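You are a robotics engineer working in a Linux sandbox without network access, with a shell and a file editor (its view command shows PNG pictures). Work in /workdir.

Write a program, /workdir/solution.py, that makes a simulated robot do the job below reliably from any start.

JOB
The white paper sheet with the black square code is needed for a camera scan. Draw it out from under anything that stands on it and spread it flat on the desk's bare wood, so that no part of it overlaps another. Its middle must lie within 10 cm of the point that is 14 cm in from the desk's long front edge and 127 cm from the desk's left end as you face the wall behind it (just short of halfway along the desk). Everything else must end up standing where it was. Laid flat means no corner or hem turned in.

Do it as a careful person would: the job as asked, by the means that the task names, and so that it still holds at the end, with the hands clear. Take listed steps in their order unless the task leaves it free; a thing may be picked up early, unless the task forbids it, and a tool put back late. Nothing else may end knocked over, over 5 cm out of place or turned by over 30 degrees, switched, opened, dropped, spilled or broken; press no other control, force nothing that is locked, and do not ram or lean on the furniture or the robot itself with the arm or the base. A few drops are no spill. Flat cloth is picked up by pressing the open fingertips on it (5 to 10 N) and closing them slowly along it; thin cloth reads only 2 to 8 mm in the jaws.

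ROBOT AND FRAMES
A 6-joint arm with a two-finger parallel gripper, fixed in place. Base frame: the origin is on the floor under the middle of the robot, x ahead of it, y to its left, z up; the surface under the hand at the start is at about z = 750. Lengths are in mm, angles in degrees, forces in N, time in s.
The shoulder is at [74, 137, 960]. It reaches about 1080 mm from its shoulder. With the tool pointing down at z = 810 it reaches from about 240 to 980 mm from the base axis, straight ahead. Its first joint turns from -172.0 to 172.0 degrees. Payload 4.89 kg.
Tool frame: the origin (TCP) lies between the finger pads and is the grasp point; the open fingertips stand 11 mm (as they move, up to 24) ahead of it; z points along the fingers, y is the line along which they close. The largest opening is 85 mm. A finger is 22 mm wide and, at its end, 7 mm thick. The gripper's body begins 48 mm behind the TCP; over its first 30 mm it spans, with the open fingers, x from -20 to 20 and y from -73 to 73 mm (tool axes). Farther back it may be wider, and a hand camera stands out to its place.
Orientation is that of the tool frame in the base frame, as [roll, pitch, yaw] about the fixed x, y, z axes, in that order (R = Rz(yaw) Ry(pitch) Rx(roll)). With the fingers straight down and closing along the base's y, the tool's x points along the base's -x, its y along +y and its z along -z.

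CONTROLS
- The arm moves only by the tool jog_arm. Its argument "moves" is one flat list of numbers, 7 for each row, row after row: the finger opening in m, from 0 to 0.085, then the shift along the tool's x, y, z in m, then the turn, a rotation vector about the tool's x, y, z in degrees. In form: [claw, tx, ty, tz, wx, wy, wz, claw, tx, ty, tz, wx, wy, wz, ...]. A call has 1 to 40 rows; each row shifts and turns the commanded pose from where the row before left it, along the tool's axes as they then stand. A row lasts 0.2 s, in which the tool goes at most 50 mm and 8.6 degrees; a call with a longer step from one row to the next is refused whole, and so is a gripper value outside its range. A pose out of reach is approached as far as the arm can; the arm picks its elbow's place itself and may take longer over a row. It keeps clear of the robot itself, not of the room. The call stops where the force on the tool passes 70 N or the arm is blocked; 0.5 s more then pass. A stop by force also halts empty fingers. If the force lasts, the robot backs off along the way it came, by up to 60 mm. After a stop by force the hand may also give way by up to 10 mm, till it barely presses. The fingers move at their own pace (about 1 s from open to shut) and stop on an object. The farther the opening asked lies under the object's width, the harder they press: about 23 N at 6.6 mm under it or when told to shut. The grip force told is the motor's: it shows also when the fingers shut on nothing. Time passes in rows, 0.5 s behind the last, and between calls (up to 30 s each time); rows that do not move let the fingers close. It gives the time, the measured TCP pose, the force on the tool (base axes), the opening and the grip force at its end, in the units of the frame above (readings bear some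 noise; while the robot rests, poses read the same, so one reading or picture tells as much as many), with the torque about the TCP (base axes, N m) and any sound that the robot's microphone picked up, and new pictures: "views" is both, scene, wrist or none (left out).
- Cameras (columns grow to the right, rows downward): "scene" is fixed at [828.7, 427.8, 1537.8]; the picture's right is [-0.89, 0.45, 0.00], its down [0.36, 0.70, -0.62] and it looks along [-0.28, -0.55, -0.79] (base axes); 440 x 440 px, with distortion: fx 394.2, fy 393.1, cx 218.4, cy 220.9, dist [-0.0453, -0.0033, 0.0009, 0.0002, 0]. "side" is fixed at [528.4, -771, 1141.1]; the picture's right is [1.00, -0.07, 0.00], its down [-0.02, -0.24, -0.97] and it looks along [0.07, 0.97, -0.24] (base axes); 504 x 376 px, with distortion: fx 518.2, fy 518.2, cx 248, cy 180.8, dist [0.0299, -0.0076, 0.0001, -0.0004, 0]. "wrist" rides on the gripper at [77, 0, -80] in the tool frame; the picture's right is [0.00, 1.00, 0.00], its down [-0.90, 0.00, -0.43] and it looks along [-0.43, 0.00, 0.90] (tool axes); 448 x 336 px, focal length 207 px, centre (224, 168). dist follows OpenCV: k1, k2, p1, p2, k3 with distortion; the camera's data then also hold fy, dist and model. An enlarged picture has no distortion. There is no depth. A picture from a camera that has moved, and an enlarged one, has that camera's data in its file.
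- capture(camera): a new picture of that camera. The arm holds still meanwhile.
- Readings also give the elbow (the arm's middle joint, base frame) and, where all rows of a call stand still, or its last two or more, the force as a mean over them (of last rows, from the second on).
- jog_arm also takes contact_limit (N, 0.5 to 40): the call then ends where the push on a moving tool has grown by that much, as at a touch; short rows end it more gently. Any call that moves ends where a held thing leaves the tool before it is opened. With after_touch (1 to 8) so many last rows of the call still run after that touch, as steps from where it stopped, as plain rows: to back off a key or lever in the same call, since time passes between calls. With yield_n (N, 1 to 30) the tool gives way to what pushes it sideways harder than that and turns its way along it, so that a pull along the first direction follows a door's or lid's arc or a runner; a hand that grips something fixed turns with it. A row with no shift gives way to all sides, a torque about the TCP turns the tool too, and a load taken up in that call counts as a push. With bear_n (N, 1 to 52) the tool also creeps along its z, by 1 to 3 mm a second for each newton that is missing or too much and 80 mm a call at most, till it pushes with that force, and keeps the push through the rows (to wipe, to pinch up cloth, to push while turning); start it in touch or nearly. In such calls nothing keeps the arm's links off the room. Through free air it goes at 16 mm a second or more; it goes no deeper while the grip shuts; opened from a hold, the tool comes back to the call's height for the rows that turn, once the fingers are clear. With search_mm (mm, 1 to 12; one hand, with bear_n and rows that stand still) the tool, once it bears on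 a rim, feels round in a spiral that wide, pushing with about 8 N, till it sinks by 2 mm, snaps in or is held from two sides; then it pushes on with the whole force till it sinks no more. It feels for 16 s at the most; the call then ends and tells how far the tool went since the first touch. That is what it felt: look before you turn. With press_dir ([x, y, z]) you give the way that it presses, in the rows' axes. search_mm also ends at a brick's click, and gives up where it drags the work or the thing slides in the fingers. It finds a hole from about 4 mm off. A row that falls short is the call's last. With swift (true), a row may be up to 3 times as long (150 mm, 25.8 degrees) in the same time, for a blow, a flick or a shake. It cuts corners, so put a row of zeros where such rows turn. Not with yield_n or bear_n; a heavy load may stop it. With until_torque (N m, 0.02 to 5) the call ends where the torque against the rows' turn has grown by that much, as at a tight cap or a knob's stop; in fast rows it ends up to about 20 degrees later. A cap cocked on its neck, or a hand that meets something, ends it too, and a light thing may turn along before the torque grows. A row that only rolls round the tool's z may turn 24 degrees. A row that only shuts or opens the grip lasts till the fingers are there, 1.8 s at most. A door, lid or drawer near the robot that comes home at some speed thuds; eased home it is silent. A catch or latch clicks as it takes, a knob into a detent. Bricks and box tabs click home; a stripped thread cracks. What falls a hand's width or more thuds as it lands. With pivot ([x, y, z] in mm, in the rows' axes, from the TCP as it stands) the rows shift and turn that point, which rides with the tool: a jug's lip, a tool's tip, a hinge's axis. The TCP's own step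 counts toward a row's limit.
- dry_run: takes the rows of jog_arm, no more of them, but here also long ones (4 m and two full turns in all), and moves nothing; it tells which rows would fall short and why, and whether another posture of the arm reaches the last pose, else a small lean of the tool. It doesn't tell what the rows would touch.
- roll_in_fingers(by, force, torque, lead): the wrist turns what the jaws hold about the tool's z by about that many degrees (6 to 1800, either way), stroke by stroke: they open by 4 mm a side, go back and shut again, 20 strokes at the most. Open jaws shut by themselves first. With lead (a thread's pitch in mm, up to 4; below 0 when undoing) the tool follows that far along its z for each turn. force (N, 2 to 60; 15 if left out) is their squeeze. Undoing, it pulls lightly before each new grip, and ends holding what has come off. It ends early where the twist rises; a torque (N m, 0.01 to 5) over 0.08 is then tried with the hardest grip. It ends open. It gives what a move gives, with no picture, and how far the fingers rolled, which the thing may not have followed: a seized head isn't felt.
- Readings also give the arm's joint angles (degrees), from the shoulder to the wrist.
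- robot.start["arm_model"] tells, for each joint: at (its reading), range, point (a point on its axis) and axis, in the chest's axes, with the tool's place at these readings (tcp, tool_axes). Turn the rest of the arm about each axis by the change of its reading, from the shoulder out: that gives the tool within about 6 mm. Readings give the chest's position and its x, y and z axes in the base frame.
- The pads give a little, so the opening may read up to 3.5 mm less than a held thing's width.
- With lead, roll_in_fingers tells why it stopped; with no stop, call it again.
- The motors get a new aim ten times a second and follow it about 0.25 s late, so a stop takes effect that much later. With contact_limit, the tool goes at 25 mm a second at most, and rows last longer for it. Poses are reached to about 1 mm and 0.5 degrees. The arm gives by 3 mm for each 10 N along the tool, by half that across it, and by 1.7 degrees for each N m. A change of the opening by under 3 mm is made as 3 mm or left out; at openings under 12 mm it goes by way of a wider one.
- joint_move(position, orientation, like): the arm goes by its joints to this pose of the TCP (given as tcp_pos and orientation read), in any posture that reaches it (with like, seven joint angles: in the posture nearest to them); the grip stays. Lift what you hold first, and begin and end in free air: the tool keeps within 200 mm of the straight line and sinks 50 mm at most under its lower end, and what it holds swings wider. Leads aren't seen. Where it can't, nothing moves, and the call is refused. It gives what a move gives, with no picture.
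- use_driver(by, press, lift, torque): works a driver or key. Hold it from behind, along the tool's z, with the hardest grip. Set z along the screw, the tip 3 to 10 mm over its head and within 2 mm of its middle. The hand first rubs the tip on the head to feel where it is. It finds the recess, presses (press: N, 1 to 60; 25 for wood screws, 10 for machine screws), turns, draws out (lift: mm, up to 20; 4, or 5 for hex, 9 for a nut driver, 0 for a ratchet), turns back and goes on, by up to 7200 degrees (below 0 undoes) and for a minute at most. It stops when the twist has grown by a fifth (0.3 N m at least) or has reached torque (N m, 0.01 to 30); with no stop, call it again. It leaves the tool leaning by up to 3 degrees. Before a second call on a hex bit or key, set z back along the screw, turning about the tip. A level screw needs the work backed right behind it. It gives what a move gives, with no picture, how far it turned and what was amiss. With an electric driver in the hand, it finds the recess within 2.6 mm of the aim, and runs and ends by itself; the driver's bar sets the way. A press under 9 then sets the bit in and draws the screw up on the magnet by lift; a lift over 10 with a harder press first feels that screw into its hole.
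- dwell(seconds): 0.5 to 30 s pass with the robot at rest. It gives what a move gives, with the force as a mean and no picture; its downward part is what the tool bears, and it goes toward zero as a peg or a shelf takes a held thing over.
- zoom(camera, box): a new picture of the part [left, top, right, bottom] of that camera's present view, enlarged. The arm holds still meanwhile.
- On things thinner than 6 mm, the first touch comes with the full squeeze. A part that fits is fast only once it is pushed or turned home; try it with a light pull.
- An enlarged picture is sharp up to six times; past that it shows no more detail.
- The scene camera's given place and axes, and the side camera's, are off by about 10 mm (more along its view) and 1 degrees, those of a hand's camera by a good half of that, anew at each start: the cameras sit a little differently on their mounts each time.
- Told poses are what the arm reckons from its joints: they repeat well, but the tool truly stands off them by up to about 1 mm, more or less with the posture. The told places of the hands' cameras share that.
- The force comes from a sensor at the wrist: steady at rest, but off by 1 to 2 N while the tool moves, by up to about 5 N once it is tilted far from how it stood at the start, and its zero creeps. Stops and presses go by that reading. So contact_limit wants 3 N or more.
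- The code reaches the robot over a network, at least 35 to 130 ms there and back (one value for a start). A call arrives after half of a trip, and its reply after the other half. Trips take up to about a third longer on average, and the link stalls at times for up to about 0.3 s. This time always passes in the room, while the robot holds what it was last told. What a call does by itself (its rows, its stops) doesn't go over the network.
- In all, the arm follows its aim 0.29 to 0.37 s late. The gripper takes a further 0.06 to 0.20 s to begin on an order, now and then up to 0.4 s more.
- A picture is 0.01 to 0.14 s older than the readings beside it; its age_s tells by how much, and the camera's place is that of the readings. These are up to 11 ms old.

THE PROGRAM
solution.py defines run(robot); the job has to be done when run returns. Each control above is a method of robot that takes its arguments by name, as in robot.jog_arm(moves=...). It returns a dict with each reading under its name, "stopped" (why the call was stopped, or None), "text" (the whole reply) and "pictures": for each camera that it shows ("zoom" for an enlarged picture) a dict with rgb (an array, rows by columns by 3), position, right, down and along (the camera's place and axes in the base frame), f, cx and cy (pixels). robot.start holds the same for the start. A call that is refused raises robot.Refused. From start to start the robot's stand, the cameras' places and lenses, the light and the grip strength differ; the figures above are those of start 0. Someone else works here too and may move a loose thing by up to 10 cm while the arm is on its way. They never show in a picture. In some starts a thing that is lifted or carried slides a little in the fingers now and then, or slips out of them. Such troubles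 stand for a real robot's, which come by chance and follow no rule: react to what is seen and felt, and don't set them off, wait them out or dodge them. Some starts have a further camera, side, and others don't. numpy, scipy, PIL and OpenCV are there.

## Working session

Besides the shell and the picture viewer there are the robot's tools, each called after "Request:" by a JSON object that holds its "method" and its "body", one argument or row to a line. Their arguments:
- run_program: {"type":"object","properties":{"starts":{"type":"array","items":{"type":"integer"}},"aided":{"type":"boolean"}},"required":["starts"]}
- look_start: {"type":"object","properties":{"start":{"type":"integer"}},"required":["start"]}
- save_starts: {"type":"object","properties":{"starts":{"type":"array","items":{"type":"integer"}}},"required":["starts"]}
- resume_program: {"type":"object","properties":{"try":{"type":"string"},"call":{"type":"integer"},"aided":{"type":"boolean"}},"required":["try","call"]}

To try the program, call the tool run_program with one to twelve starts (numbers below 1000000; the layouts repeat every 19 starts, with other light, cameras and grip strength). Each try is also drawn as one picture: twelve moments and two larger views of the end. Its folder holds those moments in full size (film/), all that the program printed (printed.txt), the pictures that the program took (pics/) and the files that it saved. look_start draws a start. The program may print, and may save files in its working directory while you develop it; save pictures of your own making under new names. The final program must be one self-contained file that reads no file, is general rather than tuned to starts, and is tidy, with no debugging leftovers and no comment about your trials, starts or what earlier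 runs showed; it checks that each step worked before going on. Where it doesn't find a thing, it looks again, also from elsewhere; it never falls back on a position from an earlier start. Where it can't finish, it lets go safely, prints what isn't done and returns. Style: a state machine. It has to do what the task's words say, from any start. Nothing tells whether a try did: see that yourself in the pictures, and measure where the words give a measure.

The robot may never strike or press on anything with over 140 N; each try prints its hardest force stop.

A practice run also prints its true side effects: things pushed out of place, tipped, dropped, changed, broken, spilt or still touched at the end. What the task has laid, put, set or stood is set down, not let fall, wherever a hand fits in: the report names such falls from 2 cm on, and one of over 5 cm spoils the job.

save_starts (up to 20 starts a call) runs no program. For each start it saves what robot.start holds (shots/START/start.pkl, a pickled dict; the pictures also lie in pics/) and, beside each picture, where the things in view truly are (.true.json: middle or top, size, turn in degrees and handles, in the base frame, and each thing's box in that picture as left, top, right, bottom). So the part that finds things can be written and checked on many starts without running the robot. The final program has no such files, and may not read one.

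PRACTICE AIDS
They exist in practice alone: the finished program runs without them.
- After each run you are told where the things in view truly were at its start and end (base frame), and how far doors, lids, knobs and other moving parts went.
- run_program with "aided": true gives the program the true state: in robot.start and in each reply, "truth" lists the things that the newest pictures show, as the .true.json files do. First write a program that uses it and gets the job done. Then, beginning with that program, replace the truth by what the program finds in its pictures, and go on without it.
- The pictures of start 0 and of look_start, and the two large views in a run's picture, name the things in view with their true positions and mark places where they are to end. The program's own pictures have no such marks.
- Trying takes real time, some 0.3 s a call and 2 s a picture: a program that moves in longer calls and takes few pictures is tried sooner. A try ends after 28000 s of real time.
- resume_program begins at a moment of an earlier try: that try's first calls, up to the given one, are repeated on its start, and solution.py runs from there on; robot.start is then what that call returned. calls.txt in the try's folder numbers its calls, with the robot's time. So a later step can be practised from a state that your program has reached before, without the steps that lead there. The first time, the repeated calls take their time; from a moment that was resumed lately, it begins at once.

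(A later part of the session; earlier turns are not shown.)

```bash
cd /workdir && cat src/30_sheet.py src/40_panels.py src/45_wires.py
```

```text
# ------------------------------------------------------------------ the sheet

def outline(half_x, half_y, step):
    """Points on the border of a rectangle, their outward normals and the number of their side."""
    points, normals, sides = [], [], []
    for side, normal in enumerate(np.array([[-1.0, 0], [0, -1], [1, 0], [0, 1]])):
        length = abs(normal @ [half_y, half_x]) - step / 2
        along = np.linspace(-length, length, int(2 * length / step) + 1)[:, None] * normal[::-1]
        points.append(normal * [half_x, half_y] + along)
        normals.append(np.tile(normal, (len(along), 1)))
        sides.append(np.full(len(along), side))
    return np.concatenate(points), np.concatenate(normals), np.concatenate(sides)


class Sheet:
    """The white sheet with the black code in its middle; yaw 0 has a long side facing the robot."""

    name = 'sheet'
    zoom = 1.6
    eyes = ((-300, -40, 330), (-230, -100, 400), (-230, -240, 300))

    def find(self, view, near, reach, z):
        """Its pose within reach of the spot near, or None."""
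        white = blur(whiteness(view.rgb), 0.8)
        pose = self.guess(view, white, near, reach, z)
        points, normals, sides = outline(*SHEET_HALF, 5.0)
        for span in (20.0, 8.0, 4.0):
            offsets = np.linspace(-span, span, 33)
            probes = at_height(place(pose, points[:, None] + normals[:, None] * offsets[:, None]), z)
            out = at_height(place(np.r_[0, 0, pose[2]], normals), 0)[:, None] * 2.0
            index, fall = peak(view.sample(probes - out, white) - view.sample(probes + out, white))
            seen = (fall > 0.15) & view.shows(probes).all(1)
            if seen.sum() < 40:
                return None
            edge = place(pose, points + normals * np.interp(index, np.arange(33), offsets)[:, None])

            def misfit(trial):
                return ((unplace(trial, edge) - points) * normals).sum(1)
            pose = least_squares(lambda trial: misfit(trial)[seen], pose, loss='cauchy', f_scale=span / 6).x
        good = seen & (abs(misfit(pose)) < 3.0)
        shares = np.array([good[sides == side].mean() for side in range(4)])
        if good.mean() < 0.35 or min(shares[::2].max(), shares[1::2].max()) < 0.3:
            return None
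        code = view.sample(at_height(place(pose, grid((0, 0), 34, 34, 2)), z), white)
        paper = view.sample(at_height(place(pose, (points - 10 * normals)[good]), z), white)
        return pose if (code < np.median(paper) - 0.3).mean() > 0.15 else None

    @staticmethod
    def guess(view, white, near, reach, z):
        """The pose at which a rectangle of its size is whitest inside and darkest around."""
        step = 5.0
        window = grid((0, 0), 195, 195, step)
        spots = at_height(grid(near, reach + 195, reach + 195, step), z)
        low, high = np.percentile(white, [50, 99])
        top = np.clip((view.sample(spots, white) - low) / max(high - low, 0.5), 0, 0.8) * view.shows(spots)
        best_score, best = -np.inf, None
        for yaw in range(-90, 90, 3):
            depth = (SHEET_HALF - abs(unplace(np.r_[0, 0, yaw], window))).min(-1)
            shape = np.where(depth > 0, np.where(depth < 25, 1.0, 0.3), -1.0 * (depth > -20))
            scores = cv2.matchTemplate(top.astype(np.float32), shape.astype(np.float32), cv2.TM_CCORR)
            if scores.max() > best_score:
                index = np.array(np.unravel_index(scores.argmax(), scores.shape))
                best_score, best = scores.max(), np.r_[near[:2] + index * step - reach, yaw]
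        return best

    @staticmethod
    def lies_open(view, pose, wood, z):
        """Whether the view shows paper right into all four corners, and bare wood all around."""
        inner, outer = (at_height(place(pose, outline(*(SHEET_HALF + grow), 3.0)[0]), z) for grow in (-5, 8))
        white = whiteness(view.sample(inner))
        return (white > np.median(white) - 0.5).all() and is_wood(view, outer, wood).mean() > 0.9


SHEET = Sheet()


# ------------------------------------------------------------------ the phone and the receiver

class Panel:
    """A device that leans back on its stand; its pose is that of its middle, yaw 0 facing the robot.

    size is (thickness, width, height). lit lists the rectangles of its face that shine, as (left, up,
    half width, half height, brightness), each drawn over the ones before; the first is the whole screen.
    A stance is (x, y, z, yaw, tilt) of its middle; play is how freely z and tilt may differ from standing.
    """

    zoom = 1.8

    def __init__(self, name, size, tilt, lit, play, eyes):
        self.name, self.size, self.tilt, self.lit, self.play, self.eyes = name, size, tilt, lit, play, eyes
        self.middle_height = abs(turn('y', 90 - tilt)[2]) @ size / 2

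    @staticmethod
    def axes(stance):
        return turn('z', stance[3]) @ turn('y', 90 - stance[4])

    def points(self, stance, spots):
        """Where spots (left, up) of its face are in space."""
        local = np.insert(np.asarray(spots, float), 0, -self.size[0] / 2, axis=-1)
        return stance[:3] + local @ self.axes(stance).T

    def brightness(self, spots):
        values = np.zeros(len(spots))
        for left, up, half_width, half_height, value in self.lit:
            values[(abs(spots - [left, up]) < [half_width, half_height]).all(1)] = value
        return values

    def borders(self, step):
        """Spots on the borders of the lit rectangles and the directions in which it gets darker."""
        parts = [outline(*lit[2:4], step) for lit in self.lit]
        spots = np.concatenate([part[0] + lit[:2] for part, lit in zip(parts, self.lit)])
        return spots, np.concatenate([part[1] for part in parts])

    def find(self, view, near, reach, z):
        """Its pose, standing on about height z within reach of the spot near, or None."""
        stance = self.find_stance(view, near, reach, z)
        return None if stance is None else stance[[0, 1, 3]]

    def find_stance(self, view, near, reach, z):
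        middles = at_height(grid(near, reach, reach, 3.0).reshape(-1, 2), z + self.middle_height)
        return self.search(view, middles, [(yaw, self.tilt) for yaw in range(-48, 49, 8)])

    def follow(self, view, stance):
        """Its stance after it may have slid or tilted a little from this one, or None."""
        slides = np.insert(grid((0, 0), 15, 21, 1.5).reshape(-1, 2), 1, 0, axis=1) @ turn('z', stance[3]).T
        return self.search(view, stance[:3] + slides, [stance[3:] + [0, tilt] for tilt in range(-15, 19, 3)])

    def search(self, view, middles, turns):
        """The stance that fits the picture, starting from the best of these middles and (yaw, tilt), or None."""
        red, _, blue = np.moveaxis(blur(view.rgb, 0.8), -1, 0)
        glow = blue + 2 * np.maximum(blue - red, 0)
        border, normals = self.borders(12.0)
        inside = grid(self.lit[0][:2], *np.array(self.lit[0][2:4]) - 10, 16).reshape(-1, 2)
        spots = np.concatenate([border + 2.2 * normals, border - 4 * normals, inside])
        pattern = self.brightness(spots) - self.brightness(spots).mean()
        best_score, best = -np.inf, None
        for angles in turns:
            points = middles[:, None] + self.points(np.r_[0, 0, 0, angles], spots)
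            values = view.sample(points, glow) * view.shows(points)
            scores = values @ pattern / np.sqrt(values.var(1) + 400)
            if scores.max() > best_score:
                best_score, best = scores.max(), np.r_[middles[scores.argmax()], angles]
        stance = self.fit_edges(view, glow, best)
        if stance is None or (abs(stance - best)[[2, 4]] > [12, 20]).any():
            return None
        spots = spots[view.shows(self.points(stance, spots))]
        colours, pattern = view.sample(self.points(stance, spots)), self.brightness(spots)
        screen = np.median(colours[pattern > 0], axis=0)
        alike = np.corrcoef(colours[:, 2], pattern)[0, 1] > 0.65 and screen[2] > min(1.05 * screen[0], 245)
        return stance if alike else None

    def fit_edges(self, view, glow, start):
        """The stance near start that puts the screen's borders on the picture's edges, or None."""
        fit = np.r_[start, 0.0]
        border, normals = self.borders(3.0)
        for span in (7.0, 5.0, 4.0, 2.5, 2.5):
            steps = np.linspace(-span, span, 25)
            probes = border[:, None] + normals[:, None] * steps[:, None]
            inner, outer = (view.sample(self.points(fit, probes + side * normals[:, None]), glow)
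                            for side in (-1.2, 1.2))
            index, fall = peak(inner - outer)
            edge = self.points(fit, border + normals * np.interp(index, np.arange(25), steps)[:, None])
            shown = view.shows(edge)
            seen = (fall > 12) & shown
            if shown.mean() < 0.4 or seen[shown].mean() < 0.5:
                return None

            def misfit(trial):
                axes = self.axes(trial)
                eye, rays = (view.eye - self.points(trial, (0, 0))) @ axes, (edge - view.eye) @ axes
                hits = (eye - rays * eye[0] / rays[:, :1])[:, 1:]
                return ((hits - border) * normals).sum(1) - trial[5] * abs(normals[:, 0])

            def costs(trial):
                return np.r_[np.arctan(misfit(trial)[seen] * 3 / span), (trial[:5] - start)[[2, 4]] / self.play]
            fit = least_squares(costs, fit).x
        return fit[:5] if (seen & (abs(misfit(fit)) < 2.0))[shown].mean() > 0.6 else None


PHONE = Panel('phone', (8, 72, 152), 77, lit=[(0, 0.5, 32.2, 66.3, 0.55), (0, 59.1, 32.2, 7.7, 1.0)],
              play=(2, 3), eyes=((-310, 0, 330), (-350, 40, 270), (-310, -120, 330)))
RECEIVER = Panel('receiver', (15, 141, 79), 73, lit=[(0.5, -3.5, 48, 28, 1.0)], play=(0.1, 3),
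                 eyes=((-320, -150, 330), (-350, -100, 270), (-250, -180, 400)))


# ------------------------------------------------------------------ the wires

class Wire:
    """A thin red or dark wire. Its pose is that of the bow near its middle, where two fingertips can push it."""

    def __init__(self, course, red):
        self.name = 'red wire' if red else 'dark wire'
        self.course, self.red = course, red
        along = np.gradient(course, axis=0)
        self.normals = along[:, ::-1] * [1, -1] / np.linalg.norm(along, axis=1, keepdims=True)

    def contrast(self, view, image, spots, yaw, z):
        """Laid at each of the spots, how far the image stands out over both sides of its course."""
        courses = (place(np.r_[0, 0, yaw], self.course + side * self.normals) for side in (0, -2.2, 2.2))
        on, left, right = (view.sample(at_height(spots[:, None] + course, z + WIRE_THICKNESS / 2), image)
                           for course in courses)
        return np.clip(on - np.maximum(left, right), -0.05, 0.3)

    def find(self, view, near, reach, z):
        """Its pose up to reach before or behind the pose near, or None; its halves may have turned apart."""
        rgb = blur(view.rgb, 0.8)
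        image = redness(rgb) if self.red else -np.log(rgb.max(-1) + 20)
        spots = grid(near, reach, 18, 1.0).reshape(-1, 2)
        yaws = near[2] + np.arange(-36, 37, 1.5)
        halves = (np.array_split(self.contrast(view, image, spots, yaw, z), 2, axis=1) for yaw in yaws)
        scores = np.array([[first.mean(1), second.mean(1)] for first, second in halves])
        totals = scores.max(0).mean(0)
        best = totals.argmax()
        rival = totals[abs(spots - spots[best])[:, 0] > 12].max()
        if totals[best] < max(0.11, 1.4 * rival) or scores[:, :, best].max(0).min() < 0.08:
            return None
        return np.r_[spots[best], yaws[scores[:, :, best].argmax(0)].mean()]


def thin_course(spots, step):
    """The middle line of a patch of spots that lie step apart, if it is long, thin and smooth; else None."""
    spread = spots - spots.mean(0)
    along = spread @ np.linalg.svd(spread, full_matrices=False)[2][0]
    if np.ptp(along) < 70 or len(spots) * step ** 2 / np.ptp(along) > 5:
        return None
    stations = np.arange(along.min() + 1.5, along.max() - 1.5, 3.0)
    course = np.array([spots[abs(along - station) < 1.5].mean(0) for station in stations])
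    return course if np.linalg.norm(np.diff(course, 2, axis=0), axis=1).mean() < 0.6 else None


def find_wires_on_sheet(view, sheet, receiver, z):
    """The wires that lie on the sheet's blank part, clear of the receiver, with their poses."""
    step = 0.5
    local = grid((0, 0), *(SHEET_HALF + 12), step)
    points = at_height(place(sheet, local), z + WIRE_THICKNESS / 2)
    rgb = blur(view.sample(points), 1.0)
    white = whiteness(rgb)
    disc = cv2.getStructuringElement(cv2.MORPH_ELLIPSE, (11, 11))
    ground = cv2.morphologyEx(white, cv2.MORPH_CLOSE, disc)
    ahead, left = np.moveaxis(unplace(receiver, points[..., :2]), -1, 0)
    clear = (ahead > RECEIVER_DEPTH) | (left < -RECEIVER.size[1] / 2 - 10)
    clear &= view.shows(points) & (abs(local).max(-1) > CODE_HALF)
    paper = (abs(local) < SHEET_HALF + 2).all(-1) & (ground > np.percentile(white, 80) - 0.9)
    reddish = cv2.morphologyEx(rgb[..., 0] - rgb[..., 1], cv2.MORPH_TOPHAT, disc) > 22
    dark = paper & (ground - white > 0.25) & (blur(reddish.astype(np.float32), 1.0) < 0.02)
    wires = {}
    for red, mask in ((False, dark), (True, reddish)):
        labels = cv2.connectedComponents((mask & clear).astype(np.uint8))[1]
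        for label in np.flatnonzero(np.bincount(labels.ravel())[1:] > 150) + 1:
            course = thin_course(points[labels == label][:, :2], step)
            if course is not None and paper[labels == label].mean() > 0.5:
                middle = np.arange(-5, 6) + len(course) // 2
                chords = (course[middle - 4] + course[middle + 4]) / 2
                pose = np.r_[chords[unplace(receiver, chords)[:, 0].argmax()], 0.0]
                wires[Wire(unplace(pose, course), red)] = pose
    return wires
```

```bash
cd /workdir && cat src/60_hand.py
```

```text
# ------------------------------------------------------------------ the hand

class Setback(Exception):
    """A step did not work."""


class Hand:
    """The arm with its gripper and camera, moved by poses in the base frame."""

    def __init__(self, robot):
        self.robot = robot
        self.note(robot.start)
        self.claw = min(self.opening, OPEN)
        self.flipped = False
        self.mount = np.zeros(6)
        self.lens = View(robot.start['pictures']['wrist'], self.mount)
        self.camera_place = (self.lens.eye - self.tcp) @ self.axes
        self.camera_axes = self.axes.T @ self.lens.axes

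    def note(self, reply):
        self.tcp = np.array(reply['tcp_pos'], float)
        self.axes = Rotation.from_euler('xyz', reply['orientation'], degrees=True).as_matrix()
        self.opening = reply['opening']
        self.stopped = reply['stopped']

    def point(self, local):
        return self.tcp + self.axes @ local

    def jog(self, rows, **options):
        """Runs rows of (shift, turn) in the tool's axes; tells whether they ran without a stop."""
        for first in range(0, len(rows), 40):
            moves = [np.r_[self.claw / 1000, row[:3] / 1000, row[3:]] for row in rows[first:first + 40]]
            self.note(self.robot.jog_arm(moves=np.concatenate(moves).tolist(), **options))
            if self.stopped:
                return False
        return True

    def move(self, tcp, axes, step, spin, **options):
        """Goes straight to a pose, by step mm and spin degrees a row at most."""
        shift = tcp - self.tcp
        twist = Rotation.from_matrix(self.axes.T @ axes).as_rotvec(degrees=True)
        count = int(max(np.linalg.norm(shift) / step, np.linalg.norm(twist) / spin)) + 1
        turned = Rotation.from_rotvec(np.outer(np.arange(count) / count, twist), degrees=True).as_matrix()
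        return self.jog([np.r_[shift @ self.axes @ each, twist] / count for each in turned], **options)

    def go(self, tcp, axes, step=40.0):
        """A move through free air."""
        if not self.move(tcp, axes, step, 8.0) or np.linalg.norm(tcp - self.tcp) > 8:
            raise Setback(f'the arm did not get to {tcp.round()}')

    def creep(self, tcp, axes, step=5.0, limit=6.0):
        """A slow move close to things, which ends at a touch."""
        if not self.move(tcp, axes, step, 2.0, contact_limit=limit):
            raise Setback(f'the hand was stopped near {self.tcp.round()}')

    def shift(self, offset):
        """A short move away from a touch."""
        self.move(self.tcp + offset, self.axes, 15.0, 8.0)

    def lower(self, depth, step, limit):
        """Goes down by depth at most; tells whether something was touched."""
        return not self.move(self.tcp - [0, 0, depth], self.axes, step, 2.0, contact_limit=limit)

    def land(self, local, z, force, step=4.0):
        """Comes down on the surface at height z with a point of the fingers and bears on it."""
        if not self.lower(self.point(local)[2] - z + 10, step, 3.5) or self.point(local)[2] > z + 5:
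            raise Setback('the fingertips did not land where they should')
        self.bear(force)

    def bear(self, force):
        self.jog([np.zeros(6)] * 3, bear_n=force, press_dir=(-self.axes[2]).tolist())

    def rub(self, local, spot, axes, force, step=3.0):
        """Takes a point of the fingers along the surface to a spot, bearing down all the way."""
        tcp = np.r_[spot[:2], self.point(local)[2]] - axes @ local
        if not self.move(tcp, axes, step, 1.5, bear_n=force, press_dir=(-self.axes[2]).tolist()):
            raise Setback('the fingertips got stuck')

    def grip(self, claw):
        self.claw = claw
        self.jog([np.zeros(6)])

    def flip(self, spot):
        """Changes between the two postures of the wrist, in the free air over a spot at the desk's edge.

        Flipped, the camera is over the fingers, so that they can come in almost level.
        """
        postures = {False: (spot + [0, 0, 300], attitude(), [-20, 0, 0, 100, 106, 90, -20]),
                    True: (spot + [140, 0, 250], attitude(0, 60, 180), [-20, 0, 0, 130, 10, -90, 0])}
        self.go(*postures[self.flipped][:2])
        tcp, axes, joints = postures[not self.flipped]
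        angles = Rotation.from_matrix(axes).as_euler('xyz', degrees=True)
        self.note(self.robot.joint_move(position=tcp.tolist(), orientation=angles.tolist(), like=joints))
        if self.stopped:
            raise Setback('the wrist did not turn over')
        self.flipped = not self.flipped

    def view(self, target=None, zoom=1.0):
        """A picture from where the hand is, enlarged around the target."""
        if target is None:
            return View(self.robot.capture(camera='wrist')['pictures']['wrist'], self.mount)
        local = (target - self.point(self.camera_place)) @ self.axes @ self.camera_axes
        size = np.array(self.lens.rgb.shape[1::-1])
        middle = self.lens.centre + self.lens.focal * local[:2] / local[2]
        corner = np.clip(middle - size / zoom / 2, 0, size - size / zoom)
        box = np.r_[corner, corner + size / zoom].astype(int).tolist()
        return View(self.robot.zoom(camera='wrist', box=box)['pictures']['zoom'], self.mount)

    def look(self, eye, target, zoom, roll=0.0):
        """A picture of the target, taken with the fingers open and the camera at eye."""
        along = (target - eye) / np.linalg.norm(target - eye)
        right = np.cross([0, 0, 1.0], along) / np.linalg.norm(along[:2])
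        axes = np.c_[right, np.cross(along, right), along] @ turn('z', roll) @ self.camera_axes.T
        tcp = eye - axes @ self.camera_place
        self.claw = OPEN
        self.go(tcp, axes)
        if self.opening < OPEN - 5:
            self.grip(OPEN)
        return self.view(target, zoom)


class Hold:
    """A panel that the flipped hand holds by its sides; the camera watches how it sits in the fingers."""

    def __init__(self, hand, panel, stance):
        self.hand, self.panel = hand, panel
        self.note(stance)
        if not self.watch():
            raise Setback(f'the {panel.name} is not in the fingers')
        self.first_seat, self.first_slant = self.seat, self.slant

    def lean(self):
        return np.degrees(np.arccos(-self.hand.axes[2, 2]))

    def note(self, stance):
        self.seat = (stance[:3] - self.hand.tcp) @ self.hand.axes
        self.slant = stance[4] - self.lean()

    def stance(self):
        ahead = self.hand.axes[:, 2]
        yaw = np.degrees(np.arctan2(ahead[1], ahead[0]))
        return np.r_[self.hand.point(self.seat), yaw, self.lean() + self.slant]

    def gripped(self):
        return abs(self.hand.opening - self.panel.size[1]) < 4

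    def watch(self):
        """Looks at it anew; tells whether it is still in the fingers."""
        stance = self.panel.follow(self.hand.view(), self.stance())
        if stance is not None:
            self.note(stance)
        return stance is not None and self.gripped()

    def has_slid(self):
        return np.linalg.norm(self.seat - self.first_seat) > 9 or abs(self.slant - self.first_slant) > 4.5

    def bring(self, pose, z, tilt):
        """Takes its middle to a pose at height z; tells whether it got there without a touch."""
        axes = attitude(pose[2], min(tilt - self.slant, 87), 180)
        return self.hand.move(np.r_[pose[:2], z] - axes @ self.seat, axes, 5.0, 2.0, contact_limit=5.0)
```

```bash
cd /workdir && sed -n 1,330p src/70_job.py
```

```text
# ------------------------------------------------------------------ the state machine

class State(Enum):
    """The steps in their order; each is run by the method of Job that has its name."""

    FIND_SHEET = 'finding the sheet'
    CALIBRATE = 'calibrating the hand camera'
    MEASURE_DESK = 'measuring the desk'
    NOTE_PLACES = 'finding the things that stand on the sheet'
    PARK_PHONE = 'setting the phone aside'
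    DRAW_SHEET = 'drawing the sheet out'
    FIND_WIRES = 'finding the wires on the sheet'
    RETURN_WIRES = 'putting the wires back'
    FREE_SHEET = 'working the sheet from under the receiver'
    RETURN_RECEIVER = 'putting the receiver back'
    OPEN_STAND = "opening the receiver's stand as it was"
    LAY_SHEET = 'laying the sheet flat in its place'
    RETURN_PHONE = 'putting the phone back'
    END = 'ending'


# A step is left out when one that it needs was given up.
NEEDS = {State.CALIBRATE: [State.FIND_SHEET], State.MEASURE_DESK: [State.CALIBRATE],
         State.NOTE_PLACES: [State.MEASURE_DESK], State.PARK_PHONE: [State.NOTE_PLACES],
         State.DRAW_SHEET: [State.PARK_PHONE], State.FIND_WIRES: [State.DRAW_SHEET],
         State.RETURN_WIRES: [State.FIND_WIRES], State.FREE_SHEET: [State.DRAW_SHEET],
         State.RETURN_RECEIVER: [State.NOTE_PLACES], State.OPEN_STAND: [State.RETURN_RECEIVER],
         State.LAY_SHEET: [State.FREE_SHEET, State.RETURN_RECEIVER], State.RETURN_PHONE: [State.NOTE_PLACES]}
MOST_VISITS, MOST_SETBACKS = 20, 6

# Camera places relative to the sheet, and the camera's roll, for the calibration
CALIBRATION_EYES = (((-300, -40, 330), 0), ((-230, -240, 300), -35), ((-330, 0, 250), 45), ((-190, -70, 400), 0))

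# The phone. It topples forward if it lands on its stand, so it is carried and set down a little more upright.
PHONE_HOLD = np.array([-4.0, 0.0, -19.0])   # from its middle to where it is gripped
PHONE_LEAN = 78.0
PHONE_LIFT = 9.0
CARRY_TILT, LANDING_TILT = PHONE.tilt + 2, PHONE.tilt + 4
PHONE_BERTH = (5.0, 9.0)                    # kept (ahead, left) from the plug that hangs before its right edge
PHONE_FAR, PHONE_CLOSE = (-190, 70), (-108, 23)   # halts (ahead, up) on the way to it
PHONE_LANE = (20.0, 24.0)                   # it passes the plug this far to the left, at least and at most,
PHONE_ROOM = 120.0                          # and if it can, this far from the receiver's middle

# The tow starts just in front of the receiver. Its path is given as (share of the way to the mat's edge, mm to
# the left, yaw): straight till the sheet is out from under the big drone's leg, as a twist would crease it
# there, and then turned so that its far corner swings clear of the small drone's foot.
TOW_SPOT = (-40.0, 10.0)
TOW_PATH = ((0.2, 2, 0), (0.42, 6, 0), (0.57, 8, 8), (0.8, 8, 8), (1.0, 7, 7))
TOW_LEAN, TOW_FORCE = 38.0, 22.0
DRAWN_DEPTH = 30.0                          # the receiver's middle stays this far on the mat
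LOAD_SPOT, LOAD_RADIUS = (12.0, -7.0), 53.0  # middle and spread of the receiver's friction on the ground

# The wires roll under the fingertips, so they are walked off the sheet in short paces. On the mat the hand
# leans more the nearer it comes to their place, to reach in under what overhangs there.
SWEEP_PACE, SWEEP_YAW = 16.0, -3.0
SWEEP_LEANS = ((-100, -50, -8), (25, 35, 41))
WIRE_EYES = ((-220, -10, 320), (-190, -5, 280), (-250, -15, 260))

# The receiver is pushed on its screen, clear of its buttons, as (ahead, up, lean). On paper its stand sticks
# and folds, so a low push keeps the load off it; on the mat a high push slides it open. So does pressing on
# the top edge and easing that back.
LOW_PUSH, HIGH_PUSH = (-12.0, 20.0, 42.0), (-4.0, 47.0, 50.0)
PULL = (-90.0, 6.0)                         # the sheet's way between two pushes
STAND_LEAN, STAND_FORCE = 58.0, 12.0


class Job:
    """Each state looks first. It passes on if its aim is met; otherwise it acts and has itself checked."""

    def __init__(self, robot):
        self.hand = Hand(robot)
        self.failures = (Setback, robot.Refused)
        self.state = State.FIND_SHEET
        self.visits, self.setbacks, self.undone = Counter(), Counter(), {}
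        self.home, self.seen = {}, {}       # poses of the things at first, and as last seen or expected
        self.wires = []
        self.z = self.wood_z = TABLE_HEIGHT  # heights of the mat and of the wood
        self.yaw = 0.0                      # the desk's
        self.wood = self.mat_edge = self.goal = self.park = self.tilt = None
        self.tows = self.bumps = 0
        self.check_again = False

    def run(self):
        while self.state is not State.END:
            self.step()
        for state, reason in self.undone.items():
            print(f'Not done: {state.value} ({reason}).')
        if not self.undone:
            print('Done: the sheet lies flat in its place and the other things are back where they were.')

    def step(self):
        state = self.state
        self.visits[state] += 1
        missing = [need.value for need in NEEDS.get(state, []) if need in self.undone]
        if missing:
            self.undone.setdefault(state, f'it needs {missing[0]}')
        elif self.visits[state] > MOST_VISITS:
            self.undone.setdefault(state, 'it did not come right')
        if state in self.undone:
            self.state = list(State)[list(State).index(state) + 1]
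            return
        try:
            self.state = getattr(self, state.name.lower())()
        except self.failures as setback:
            print(f'Setback in {state.value}: {setback}.')
            self.setbacks[state] += 1
            if self.setbacks[state] >= MOST_SETBACKS:
                self.undone[state] = str(setback)

    # ---- places and looks

    def near(self, spot, offset=(0, 0, 0)):
        """The point at an offset from a spot of the surface."""
        return np.r_[spot[:2], self.z] + turn('z', self.yaw) @ np.r_[offset, 0][:3]

    def depth(self, spots):
        """How far beyond the mat's front edge spots lie."""
        return unplace(self.mat_edge, spots[..., :2])[..., 0]

    def ground(self, spot):
        return self.wood_z if self.mat_edge is not None and self.depth(spot) < -15 else self.z

    def flip(self, flipped):
        if flipped != self.hand.flipped:
            elsewhere = np.array([-8, -20, 8]) * (sum(self.setbacks.values()) % 4)
            self.hand.flip(self.near(self.home[SHEET], elsewhere + [-437, -143, 0]))

    def locate(self, thing, reach=110):
        """Looks for a thing around its expected pose, more widely from each further viewpoint."""
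        self.flip(False)
        expected = self.seen[thing]
        for count, eye in enumerate(thing.eyes):
            view = self.hand.look(self.near(expected, eye), self.near(expected), thing.zoom / (1 + 0.3 * count))
            pose = thing.find(view, expected, reach + 40 * count, self.ground(expected))
            if pose is not None:
                self.seen[thing] = pose
                return pose
        raise Setback(f'the {thing.name} is not in sight')

    # ---- the survey

    def find_sheet(self):
        self.hand.claw = OPEN
        for left in (-50, -250, 150):
            self.hand.go(self.near((470, left), (0, 0, 350)), attitude(lean=12))
            pose = SHEET.find(self.hand.view(), np.array([800.0, left + 50]), 250, self.z)
            if pose is not None:
                self.home[SHEET] = self.seen[SHEET] = pose
                return State.CALIBRATE
        raise Setback('the sheet is not in sight')

    def calibrate(self):
        middle = self.near(self.home[SHEET])
        target = self.near(middle, (-30, 0))
        elsewhere = self.setbacks[State.CALIBRATE] * np.array([-12, -20, 5])
        self.flip(True)
        views = [self.hand.view(target, 2)]
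        self.flip(False)
        views += [self.hand.look(middle + eye + elsewhere, target, 2, roll) for eye, roll in CALIBRATION_EYES]
        result = find_mount(views, middle, self.z)
        if result is None:
            raise Setback('the views do not agree')
        self.hand.mount, self.z = result
        return State.MEASURE_DESK

    def measure_desk(self):
        sheet, elsewhere = self.home[SHEET], 30 * self.setbacks[State.MEASURE_DESK]
        self.hand.go(self.near(sheet, (-450, -110 - elsewhere, 350 + elsewhere)), attitude(lean=12))
        view = self.hand.view()
        ahead = self.near(sheet, (-250, -50))
        self.wood = np.median(tint(view.sample(at_height(grid(ahead, 40, 120, 4), self.z))), axis=(0, 1))
        front = find_wood_end(view, self.wood, np.r_[ahead[:2], 180], 450, 300, self.z)
        self.mat_edge = find_wood_end(view, self.wood, np.r_[ahead[:2], 0], 250, 300, self.z)
        if front is None or self.mat_edge is None:
            raise Setback("the desk's front edge or the mat's is not in sight")
        desk = front - [0, 0, 180]
        self.yaw = desk[2]
        end_view = self.hand.look(self.near(desk, (25, 90 + elsewhere, 550)),
                                  self.near(desk, (GOAL_FROM_FRONT, GOAL_FROM_LEFT)), 2 / (1 + elsewhere / 150))
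        start = np.r_[place(desk, (GOAL_FROM_FRONT, GOAL_FROM_LEFT / 2)), self.yaw + 90]
        end = find_wood_end(end_view, self.wood, start, GOAL_FROM_LEFT, 110, self.z)
        if end is None:
            raise Setback("the desk's left end is not in sight")
        left = unplace(desk, end[:2])[1] - GOAL_FROM_LEFT
        self.goal = np.r_[place(desk, (GOAL_FROM_FRONT + EDGE_MARGIN, left)), self.yaw]

        def bare(spot, half_x, half_y):
            return is_wood(view, at_height(grid(spot, half_x, half_y, 4), self.z), self.wood).mean() > 0.85
        parks = [self.near(self.goal, (ahead, left)) for ahead in (85, 30) for left in (-245, -300)]
        self.park = next((park for park in parks if bare(self.near(park, (25, 0)), 50, 55)), None)
        if self.park is None or not bare(self.goal, *SHEET_HALF):
            raise Setback('there is no bare wood for the sheet and the phone')
        return State.NOTE_PLACES

    def note_places(self):
        self.home[SHEET] = self.locate(SHEET)
        for panel in (PHONE, RECEIVER):
            self.seen.setdefault(panel, self.home[SHEET])
            self.home[panel] = self.locate(panel, 150)
        self.tilt = self.receiver_stance()[4]
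        return State.PARK_PHONE

    # ---- the phone

    def park_phone(self):
        if np.linalg.norm(self.locate_phone()[:2] - self.park[:2]) < 25:
            return State.DRAW_SHEET
        self.carry_phone(outward=True)
        return State.PARK_PHONE

    def return_phone(self):
        distance, angle = apart(self.locate_phone(), self.home[PHONE])
        if distance > min(20 + 5 * self.bumps, 35) or angle > 12:
            self.check_again = True
            self.carry_phone(outward=False)
            return State.RETURN_PHONE
        again, self.check_again = self.check_again, False
        return State.RETURN_RECEIVER if again else State.END

    def phone_stance(self, pose, ahead=0.0, up=0.0):
        """The hand's pose for holding the phone by its sides, moved ahead and up."""
        middle = np.r_[pose[:2], self.z + PHONE.middle_height]
        return middle + turn('z', pose[2]) @ (PHONE_HOLD + [ahead, 0, up]), attitude(pose[2], PHONE_LEAN, 180)

    def face_phone(self, halt):
        """Looks at the phone from a halt on the way to gripping it; gives its pose or None."""
        expected = self.seen[PHONE]
        self.flip(True)
        self.hand.go(*self.phone_stance(expected, *halt), step=30)
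        view = self.hand.view(self.near(expected, (0, 0, PHONE.middle_height)), 1.4)
        pose = PHONE.find(view, expected, 110, self.ground(expected))
        if pose is not None:
            self.seen[PHONE] = pose
        return pose

    def locate_phone(self):
        pose = self.face_phone(PHONE_FAR) if self.hand.flipped else None
        return self.locate(PHONE) if pose is None else pose

    def phone_route(self, pose, outward):
        """Halts on the rest of the way between the phone's home and its parking place, through the lane."""
        home = self.home[PHONE]
        ahead, left = PHONE_BERTH
        room = unplace(np.r_[home[:2], self.yaw], self.near(self.seen[RECEIVER], (0, -PHONE_ROOM))[:2])[1]
        lane = np.clip(room, *PHONE_LANE)
        offsets = ((ahead, left), (ahead, lane), (-65 - self.depth(home), lane))
        corners = np.array([self.near(home, offset) for offset in offsets] + [self.park])[:, :2]
        corners = corners if outward else corners[::-1]
        legs = np.diff(corners, axis=0)
        shares = np.clip(((pose[:2] - corners[:-1]) * legs).sum(1) / ((legs ** 2).sum(1) + 1e-6), 0, 1)
        joins = corners[:-1] + shares[:, None] * legs
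        leg = np.linalg.norm(joins - pose[:2], axis=1).argmin()
        halts = [np.r_[place(pose, (ahead if outward else 0, 0)), pose[2]]]
        for corner in at_height(np.r_[joins[leg:leg + 1], corners[leg + 1:]], home[2]):
            halts += list(np.linspace(halts[-1], corner, int(apart(halts[-1], corner)[0] / 85) + 2)[1:])
        return halts

    def carry_phone(self, outward):
        """Takes the phone along its route just clear of the ground and sets it down; early if it slips."""
        hand = self.hand
        self.face_phone(PHONE_FAR)
        try:
            for _ in range(3):
                expected, pose = self.seen[PHONE], self.face_phone(PHONE_CLOSE)
                if pose is not None and (np.array(apart(pose, expected)) < [9, 4]).all():
                    break
            else:
                raise Setback('the phone is not where it was seen')
            self.hold_and_carry(pose, outward)
        finally:
            hand.go(*self.phone_stance(self.seen[PHONE], *PHONE_FAR), step=30)

    def hold_and_carry(self, pose, outward):
        hand, hold = self.hand, None
        middle = self.z + PHONE.middle_height
        try:
            hand.creep(*self.phone_stance(pose))
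            hand.grip(PHONE_GRIP)
            hold = Hold(hand, PHONE, np.r_[pose[:2], middle, pose[2], PHONE.tilt])
            for halt in self.phone_route(pose, outward):
                before = hand.tcp
                arrived = hold.bring(halt, middle + PHONE_LIFT, CARRY_TILT)
                held = hold.watch()
                if not arrived and hold.stance()[2] > middle + PHONE_LIFT / 2:
                    print('The phone has touched something; taking a new hold.')
                    self.bumps += 1
                    back = (before - hand.tcp) * [1, 1, 0]
                    hand.shift(back * 10 / max(np.linalg.norm(back), 10))
                    hold.watch()
                    break
                if not (arrived and held) or hold.has_slid():
                    print('The phone has slipped; taking a new hold.')
                    break
        finally:
            if hold is not None:
                self.set_down(hold)
            hand.grip(OPEN)
            hand.shift(-80 * hand.axes[:, 2])

    def set_down(self, hold):
        """Lowers the held phone, clear of the mat's edge, until its lower edge is seen to be on the ground."""
        for limit in (3.0, 5.0, 8.0):
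            pose = self.seen[PHONE] = hold.stance()[[0, 1, 3]]
            if not hold.gripped():
                return
            foot = self.depth(place(pose, (-14, 0)))
            if abs(foot) < 14:
                pose[:2] = self.near(pose, (np.copysign(14, foot) - foot, 0))[:2]
            standing = self.ground(place(pose, (-14, 0))) + PHONE.middle_height
            hold.bring(pose, standing + 7, LANDING_TILT)
            self.hand.lower(16, 2.0, limit)
            hold.watch()
            *_, z, _, tilt = hold.stance()
            if z < standing + 4 and abs(tilt - LANDING_TILT) < 3:
                return

    # ---- the sheet

    def draw_sheet(self):
        sheet, home = self.locate(SHEET), self.home[RECEIVER]
        receiver = self.seen[RECEIVER] = carried(self.home[SHEET], sheet, home)
        start = np.r_[self.near(home, TOW_SPOT)[:2], self.yaw]
        spot = carried(self.home[SHEET], sheet, start)
        path = [np.r_[self.near(start, (share * (9 - self.depth(start)), left))[:2], self.yaw + yaw]
                for share, left, yaw in TOW_PATH]
        path = [halt for halt in path if self.depth(halt) < self.depth(spot) - 12]
        if path and self.depth(receiver) > DRAWN_DEPTH + 30:
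            self.tow(spot, path)
        elif self.depth(receiver) > DRAWN_DEPTH + 8:
            drawn = np.r_[self.near(home, (DRAWN_DEPTH - self.depth(home), 8))[:2], home[2] - 2]
```

```bash
cd /workdir && sed -n '331,$p' src/70_job.py; cat mk.py
```

```text
            self.steer(sheet, place(receiver, LOAD_SPOT), carried(receiver, drawn, sheet))
        else:
            return State.FIND_WIRES
        return State.DRAW_SHEET

    def tow(self, spot, path):
        """Pulls the loaded sheet over the mat with the leaning fingers, pressing harder each time."""
        hand, axes = self.hand, attitude(spot[2], TOW_LEAN)
        force = TOW_FORCE + 4 * min(self.tows, 3)
        self.tows += 1
        hand.claw = RAKE
        for offset, step in (((-210, -100, 125), 40), ((-90, -5, 35), 30), ((0, 0, 17), 20)):
            hand.go(self.near(spot, offset) - axes @ HEEL, axes, step)
        try:
            # The fingers spread as the load grows; forced open by it, they would snap back and crease the paper.
            hand.land(HEEL, self.z, 7.0)
            hand.claw += SPREAD
            hand.bear(13.0)
            hand.claw += SPREAD
            for halt in path:
                hand.rub(HEEL, halt, attitude(halt[2], TOW_LEAN), force)
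        finally:
            self.seen[SHEET] = self.seen[SHEET] + np.r_[hand.point(HEEL)[:2] - spot[:2], 0]
            hand.shift([0, 0, 30])
            hand.go(self.near(hand.tcp, (-90, -100, 150)), axes)

    def steer(self, sheet, load, target):
        """Slides the loaded sheet to a pose, pulling on the line along which the load's friction acts."""
        way = place(target, unplace(sheet, load)) - load
        spots = self.press_spots(sheet)
        arms = spots - load
        moments = arms[:, 0] * way[1] - arms[:, 1] * way[0] - LOAD_RADIUS ** 2 * np.radians(target[2] - sheet[2])
        costs = abs(moments) / np.linalg.norm(way) + 0.1 * np.linalg.norm(arms, axis=1)
        self.slide(sheet, spots[costs.argmin()], [target], 12.0)

    def press_spots(self, sheet):
        """Spots of the sheet that rest on the wood, with room for the upright hand beside the receiver."""
        spots = place(sheet, grid((0, 0), *(SHEET_HALF - 20), 4).reshape(-1, 2))
        left = unplace(np.r_[self.home[RECEIVER][:2], self.yaw], spots)[:, 1]
        spots = spots[(self.depth(spots) < -25) & (left < -60)]
        if not len(spots):
            raise Setback('no part of the sheet rests on the wood')
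        return spots

    def slide(self, sheet, spot, poses, force):
        """Presses the upright fingers on a spot of the sheet and takes the sheet through the poses."""
        hand = self.hand
        press = np.r_[spot, self.yaw - (poses[-1][2] - sheet[2]) / 2]
        hand.claw = SHUT
        hand.go(self.near(spot, (-30, -10, 160)), attitude(press[2]))
        hand.go(self.near(spot, (0, 0, 40)), attitude(press[2]), step=20)
        try:
            hand.land(TIP, self.z, force)
            self.wood_z = hand.point(TIP)[2]
            for pose in poses:
                halt = carried(sheet, pose, press)
                hand.rub(TIP, halt, attitude(halt[2]), force, step=4.0)
                self.seen[SHEET] = pose
        finally:
            hand.shift([0, 0, 30])
            hand.go(self.near(hand.tcp, (-20, -10, 220)), hand.axes)

    def is_loaded(self):
        return self.on_sheet(place(self.seen[RECEIVER], RECEIVER_FEET), 4)

    def free_sheet(self):
        """Pushes the receiver home along the sheet and draws the sheet out again, till the two have parted."""
        receiver, sheet, home = self.locate(RECEIVER), self.locate(SHEET, 150), self.home[RECEIVER]
        if not self.is_loaded():
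            return State.RETURN_RECEIVER
        if self.depth(receiver) < self.depth(home) - 15:
            self.push(receiver, np.r_[self.near(home, (3, 14))[:2], home[2]])
        else:
            spots = self.press_spots(sheet)
            spot = spots[np.linalg.norm((spots - receiver[:2]) * [0.3, 1], axis=1).argmin()]
            drawn = np.r_[self.near(sheet, PULL)[:2], sheet[2]]
            self.slide(sheet, spot, [drawn], 10.0)
            self.seen[RECEIVER] = (receiver + carried(sheet, drawn, receiver)) / 2
        return State.FREE_SHEET

    def lay_sheet(self):
        sheet = self.locate(SHEET, 150)
        if self.is_loaded():
            return State.FREE_SHEET
        goal = np.r_[self.goal[:2], sheet[2] + wrap(self.yaw - sheet[2], 180)]
        distance, angle = apart(sheet, goal)
        if distance > 20 or angle > 6:
            spots = self.press_spots(sheet)
            spot = spots[np.linalg.norm(spots - sheet[:2], axis=1).argmin()]
            self.slide(sheet, spot, [sheet + (goal - sheet) * [0.5, 0.5, 0], goal], 10.0)
            return State.LAY_SHEET
        elsewhere = 15 * self.setbacks[State.LAY_SHEET]
        view = self.hand.look(self.near(sheet, (-170 + elsewhere, -elsewhere, 400)), self.near(sheet), 1.6)
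        if not SHEET.lies_open(view, sheet, self.wood, self.wood_z):
            raise Setback('the sheet does not lie open on bare wood')
        return State.RETURN_PHONE

    # ---- the wires

    def find_wires(self):
        sheet, found = self.seen[SHEET], {}
        target = self.near(place(sheet, (70, 50)))
        for eye in ((-120, 0, 320), (-140, -20, 290), (-100, 0, 300)):
            view = self.hand.look(self.near(self.home[SHEET], eye), target, 2.2)
            found = max(found, find_wires_on_sheet(view, sheet, self.seen[RECEIVER], self.z), key=len)
            if len(found) > 1:
                break
        if not found:
            raise Setback('no wire is in sight')
        self.wires = list(found)
        for wire, pose in found.items():
            self.seen[wire], self.home[wire] = pose, carried(sheet, self.home[SHEET], pose)
        return State.RETURN_WIRES

    def return_wires(self):
        end = min((self.home[wire] for wire in self.wires), key=self.depth)
        way = np.linspace(carried(self.home[SHEET], self.seen[SHEET], end), end, 41)
        middle, poses = way[20], {}
        for eye in WIRE_EYES:
            view = self.hand.look(self.near(end, eye), self.near(middle), 2.6)
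            found = {wire: wire.find(view, middle, apart(middle, end)[0] + 20, self.z)
                     for wire in self.wires if wire not in poses}
            poses.update({wire: pose for wire, pose in found.items() if pose is not None})
            if len(poses) == len(self.wires):
                break
        astray = [pose for wire, pose in poses.items() if apart(pose, self.home[wire])[0] > 25]
        missing = len(poses) < len(self.wires)
        if missing and self.setbacks[State.RETURN_WIRES] < 2:
            # A wire would show on the white sheet, so it lies on the mat beyond.
            astray.append(next((spot for spot in way if not self.on_sheet(spot, 24)), way[-8]))
        if astray:
            self.sweep(min(astray, key=self.depth), end)
            self.seen[RECEIVER] = carried(self.home[SHEET], self.locate(SHEET), self.home[RECEIVER])
        if missing:
            raise Setback('a wire is not in sight')
        return State.RETURN_WIRES if astray else State.FREE_SHEET

    def sweep(self, start, end):
        """Takes the wires from start on to end: under the fingertips off the sheet, then ahead of them."""
        hand, upright = self.hand, attitude(self.yaw + SWEEP_YAW)
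        lane = np.r_[self.near(end, (0, -3))[:2], self.yaw]
        ahead, aside = unplace(lane, start[:2])
        if not (-160 < ahead < 0 and abs(aside) < 25 and unplace(lane, self.seen[RECEIVER][:2])[1] > 85):
            raise Setback('there is no room for the hand at the wires')

        def heel(ahead, up=0.0):
            return self.near(lane, (ahead, np.interp(ahead, (-140, -80), (np.clip(aside, -4, 4), 0)), up))

        def leaning(ahead):
            return attitude(self.yaw + SWEEP_YAW, np.interp(ahead, *SWEEP_LEANS))
        hand.claw = COMB
        hand.go(heel(-120, 210), upright)
        try:
            hand.creep(heel(-120, 45), upright)
            ahead -= 7
            while self.on_sheet(heel(ahead), 12) and ahead < -100:
                hand.creep(heel(ahead, 8) - upright @ HEEL, upright)
                hand.land(HEEL, self.z, 3.0, step=2.0)
                hand.rub(HEEL, heel(ahead + 1.5 * SWEEP_PACE), upright, 3.0, step=2.5)
                hand.shift([0, 0, 8])
                ahead += SWEEP_PACE
            hand.creep(heel(ahead, 8) - leaning(ahead) @ HEEL, leaning(ahead))
            hand.land(HEEL, self.z, 4.0, step=2.0)
            for halt in np.linspace(ahead, -8, 5)[1:]:
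                hand.rub(HEEL, heel(halt), leaning(halt), 4.0)
        finally:
            hand.shift([0, 0, 8])
            hand.go(heel(-90, 47), attitude(self.yaw, 5), step=15)
            hand.go(heel(-112, 210), attitude(self.yaw), step=20)

    def on_sheet(self, spot, margin):
        return (abs(unplace(self.seen[SHEET], spot[..., :2])) < SHEET_HALF + margin).all(-1).any()

    # ---- the receiver

    def return_receiver(self):
        pose, home = self.locate(RECEIVER), self.home[RECEIVER]
        distance, angle = apart(pose, home)
        short = self.depth(home) - self.depth(pose)
        if short > 8 or angle > 8:
            self.push(pose, np.r_[self.near(home, (max(3 - short, 0), 8))[:2], home[2]])
            return State.RETURN_RECEIVER
        if distance > 40:
            raise Setback('the receiver stands beside its place')
        return State.OPEN_STAND

    def push(self, pose, target):
        """Pushes the receiver to a pose along a smooth curve, since it goes the way that its back faces."""
        hand = self.hand
        manner = LOW_PUSH if self.is_loaded() else HIGH_PUSH
        length, aside = unplace(target, pose[:2]) * [-1, 1]
        rest = aside - np.clip(aside, -length / 4, length / 4)
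        course = CubicHermiteSpline([-length, 0], [aside, rest], [np.tan(np.radians(pose[2] - target[2])), 0])

        def stance(pose, ahead=0.0, left=0.0, up=0.0):
            axes = attitude(pose[2], manner[2])
            toe = np.r_[place(pose, (manner[0] + ahead, left)), self.z + manner[1] + up]
            return toe - axes @ TOE, axes
        hand.claw = FORK
        hand.go(*stance(pose, -120, -70, 110))
        hand.go(*stance(pose, -55, 0, 25), step=30)
        try:
            hand.creep(*stance(pose, -20))
            for ahead in np.linspace(-length, 0, int(length / 22) + 2):
                heading = np.degrees(np.arctan(course(ahead, 1)))
                halt = np.r_[place(target, (ahead, course(ahead))), target[2] + heading]
                hand.creep(*stance(halt), step=3.0, limit=10.0)
                self.seen[RECEIVER] = halt
        finally:
            hand.shift(turn('z', self.yaw) @ [-60, 0, 15])
            hand.go(self.near(hand.tcp, (-90, -80, 150)), hand.axes)

    def receiver_stance(self):
        pose, eye = self.seen[RECEIVER], RECEIVER.eyes[self.setbacks[self.state] % len(RECEIVER.eyes)]
        view = self.hand.look(self.near(pose, eye), self.near(pose, (0, 0, RECEIVER.middle_height)), 3.0)
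        stance = RECEIVER.find_stance(view, pose, 30, self.z)
        if stance is None:
            raise Setback('the receiver is not in sight')
        return stance

    def open_stand(self):
        hand, stance = self.hand, self.receiver_stance()
        if stance[4] < self.tilt + 2.5:
            return State.LAY_SHEET
        if self.visits[State.OPEN_STAND] > 4:
            raise Setback('it still stands steeper than it did')
        top = stance[:3] + RECEIVER.axes(stance) @ [-1, -3, RECEIVER.size[2] / 2]
        way = RECEIVER.size[2] * np.radians(stance[4] - self.tilt) + 4
        axes = attitude(stance[3], STAND_LEAN)

        def heel(*offset):
            return top + turn('z', stance[3]) @ offset
        hand.claw = NARROW
        hand.go(heel(-130, -70, 110) - axes @ HEEL, axes)
        hand.go(heel(-45, 0, 25) - axes @ HEEL, axes, step=25)
        try:
            hand.creep(heel(0, 0, 12) - axes @ HEEL, axes)
            hand.land(HEEL, top[2], STAND_FORCE, step=2.0)
            hand.rub(HEEL, heel(way, 0, 0), axes, STAND_FORCE, step=1.0)
        finally:
            hand.shift([0, 0, 14])
            hand.go(heel(-130, -70, 110) - axes @ HEEL, axes)
        return State.OPEN_STAND


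def run(robot):
    Job(robot).run()
"""mk.py final | dev [stop=STATE] [trace] [resume=RUN:CALL]"""
import sys,glob,pickle,base64
src=''.join(open(f).read() for f in sorted(glob.glob('/workdir/src/*.py')))
if sys.argv[1]=='dev':
    t=open('/workdir/tail.py').read()
    for a in sys.argv[2:]:
        if a.startswith('stop='): t=t.replace('_STOP = None','_STOP = %r'%a[5:])
        if a=='trace': t=t.replace('_TRACE = False','_TRACE = True')
        if a.startswith('resume='):
            r,n=a[7:].split(':'); d=pickle.load(open('/workdir/runs/%s/j%03d.pkl'%(r,int(n)),'rb'))
            t=t.replace('_RESUME = None','_RESUME = %r'%base64.b64encode(pickle.dumps((int(n),d,None))).decode())
    src+=t
open('/workdir/solution.py','w').write(src); compile(src,'s','exec'); print(len(src.splitlines()),'lines; longest',max(map(len,src.split('# =====')[0].splitlines())))
```

```bash
cd /workdir && cat tail.py && python mk.py dev trace
```

```text
# ======================= development wrapper (not part of the final program)
import pickle as _pk, base64 as _b64, traceback as _tb, time as _time
_RESUME = None
_STOP = None
_NAMES = ('marker sheet', 'video receiver', 'phone', 'black jumper wire', 'red jumper wire', 'usb stick', 'inner heavy motor', 'aisle side small motor')
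def _log(*a):
    with open('log.txt', 'a') as f: print(*a, file=f)
def _tr(r):
    out = []
    for t in r.get('truth', []) or []:
        if t['name'] == 'marker sheet':
            c = np.array(t['own_corners'])[:, :2]; e = c[0] - c[1] + c[3] - c[2]
            out.append('sheet(%.0f,%.0f,%.1f top%.0f c0=%.0f%s)' % (*c.mean(0), np.degrees(np.arctan2(e[1], e[0])) - 90, t['top_z'], t['own_corners'][0][2], '' if t.get('lies_open') == 1 else ' open%s' % t.get('lies_open')))
        elif 'motor' in t['name'] and t['name'] in _NAMES:
            out.append('%s(%.0f,%.0f)' % ('big' if 'heavy' in t['name'] else 'small', *t['centre'][:2]))
        elif t['name'] in _NAMES:
            out.append('%s(%.0f,%.0f,%.0f%s)' % (t['name'][:5], *t['centre'], '' if t.get('yaw') is None else ' y%.0f t%s' % (t['yaw'] + 90, t.get('tilt'))))
    return ' '.join(out)
class _Proxy:
    def __init__(s, robot, n=0):
        s._r = robot; s.start = robot.start; s.Refused = robot.Refused; s.n = n; s.aided = bool(robot.start.get('truth'))
    def __getattr__(s, name):
        def call(**k):
            if name == 'jog_arm' and s.aided and _TRACE and ('bear_n' in k or 'contact_limit' in k): k['views'] = 'wrist'
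            r = getattr(s._r, name)(**k); s.n += 1
            if name in ('zoom', 'capture'):
                pic = dict(next(iter(r['pictures'].values()))); pic['truth'] = r.get('truth', [])
                _pk.dump(pic, open('v%03d.pkl' % s.n, 'wb')); _log('%3d %s' % (s.n, name), _tr(r))
            else:
                _log('%3d %.1f %s' % (s.n, r['time'], name[:3]), r['tcp_pos'], r['orientation'], 'F', r['contact_force'], 'op', r['opening'], r['finger_force'],
                     {a: b for a, b in k.items() if a in ('bear_n', 'contact_limit')} or '', (r['stopped'] or '')[:70], r.get('sound') or '', _tr(r) if 'views' in k else '')
            return r
        return call
_TRACE = False
_KEYS = 'z wood_z yaw wood mat_edge goal park tilt tows bumps check_again'.split()
_watch = Hold.watch
def _watched(self):
    ok = _watch(self); _log('    held', ok, self.stance(), 'seat', self.seat, round(float(self.slant), 1)); return ok
Hold.watch = _watched
_search = Panel.search
def _searched(self, *a):
    s = _search(self, *a)
    if self is RECEIVER: _log('    stance', s)
    return s
Panel.search = _searched
def _dump(job):
    key = lambda t: t.name
    return dict({k: getattr(job, k) for k in _KEYS}, state=job.state.name, mount=job.hand.mount, flipped=job.hand.flipped, claw=job.hand.claw,
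                visits={k.name: v for k, v in job.visits.items()}, wires=[(w.course, w.red) for w in job.wires],
                home={key(t): p for t, p in job.home.items()}, seen={key(t): p for t, p in job.seen.items()})
def run(robot):
    np.set_printoptions(precision=1, suppress=True, linewidth=200)
    if _RESUME:
        n, d, lens = _pk.loads(_b64.b64decode(_RESUME))
        proxy = _Proxy(robot, n); proxy.start = robot.jog_arm(moves=[d['claw'] / 1000, 0, 0, 0, 0, 0, 0], views='wrist'); proxy.n += 1
        proxy.aided = bool(proxy.start.get('truth'))
        job = Job(proxy)
        for k in _KEYS: setattr(job, k, d.get(k, 0))
        job.state = State[d['state']]; job.hand.mount = d['mount']; job.hand.flipped = d['flipped']; job.hand.claw = d['claw']
        job.visits = Counter({State[k]: v for k, v in d['visits'].items()}); job.wires = [Wire(*w) for w in d['wires']]
        things = {t.name: t for t in [SHEET, PHONE, RECEIVER] + job.wires}
        job.home = {things[k]: v for k, v in d['home'].items()}; job.seen = {things[k]: v for k, v in d['seen'].items()}
    else:
        proxy = _Proxy(robot); job = Job(proxy)
    step = job.step
    def logged():
        before = job.state
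        _pk.dump(_dump(job), open('j%03d.pkl' % proxy.n, 'wb'))
        _log('=== call', proxy.n, before.name)
        if _STOP == before.name: job.state = State.END; return
        step()
        _log('    ->', job.state.name, {t.name: p.round(1).tolist() for t, p in job.seen.items()})
        if before is State.NOTE_PLACES: _log('    mount', job.hand.mount, 'z', job.z, 'yaw', job.yaw, 'mat', job.mat_edge, 'goal', job.goal, 'park', job.park)
    job.step = logged
    job.run()
1315 lines; longest 113
```

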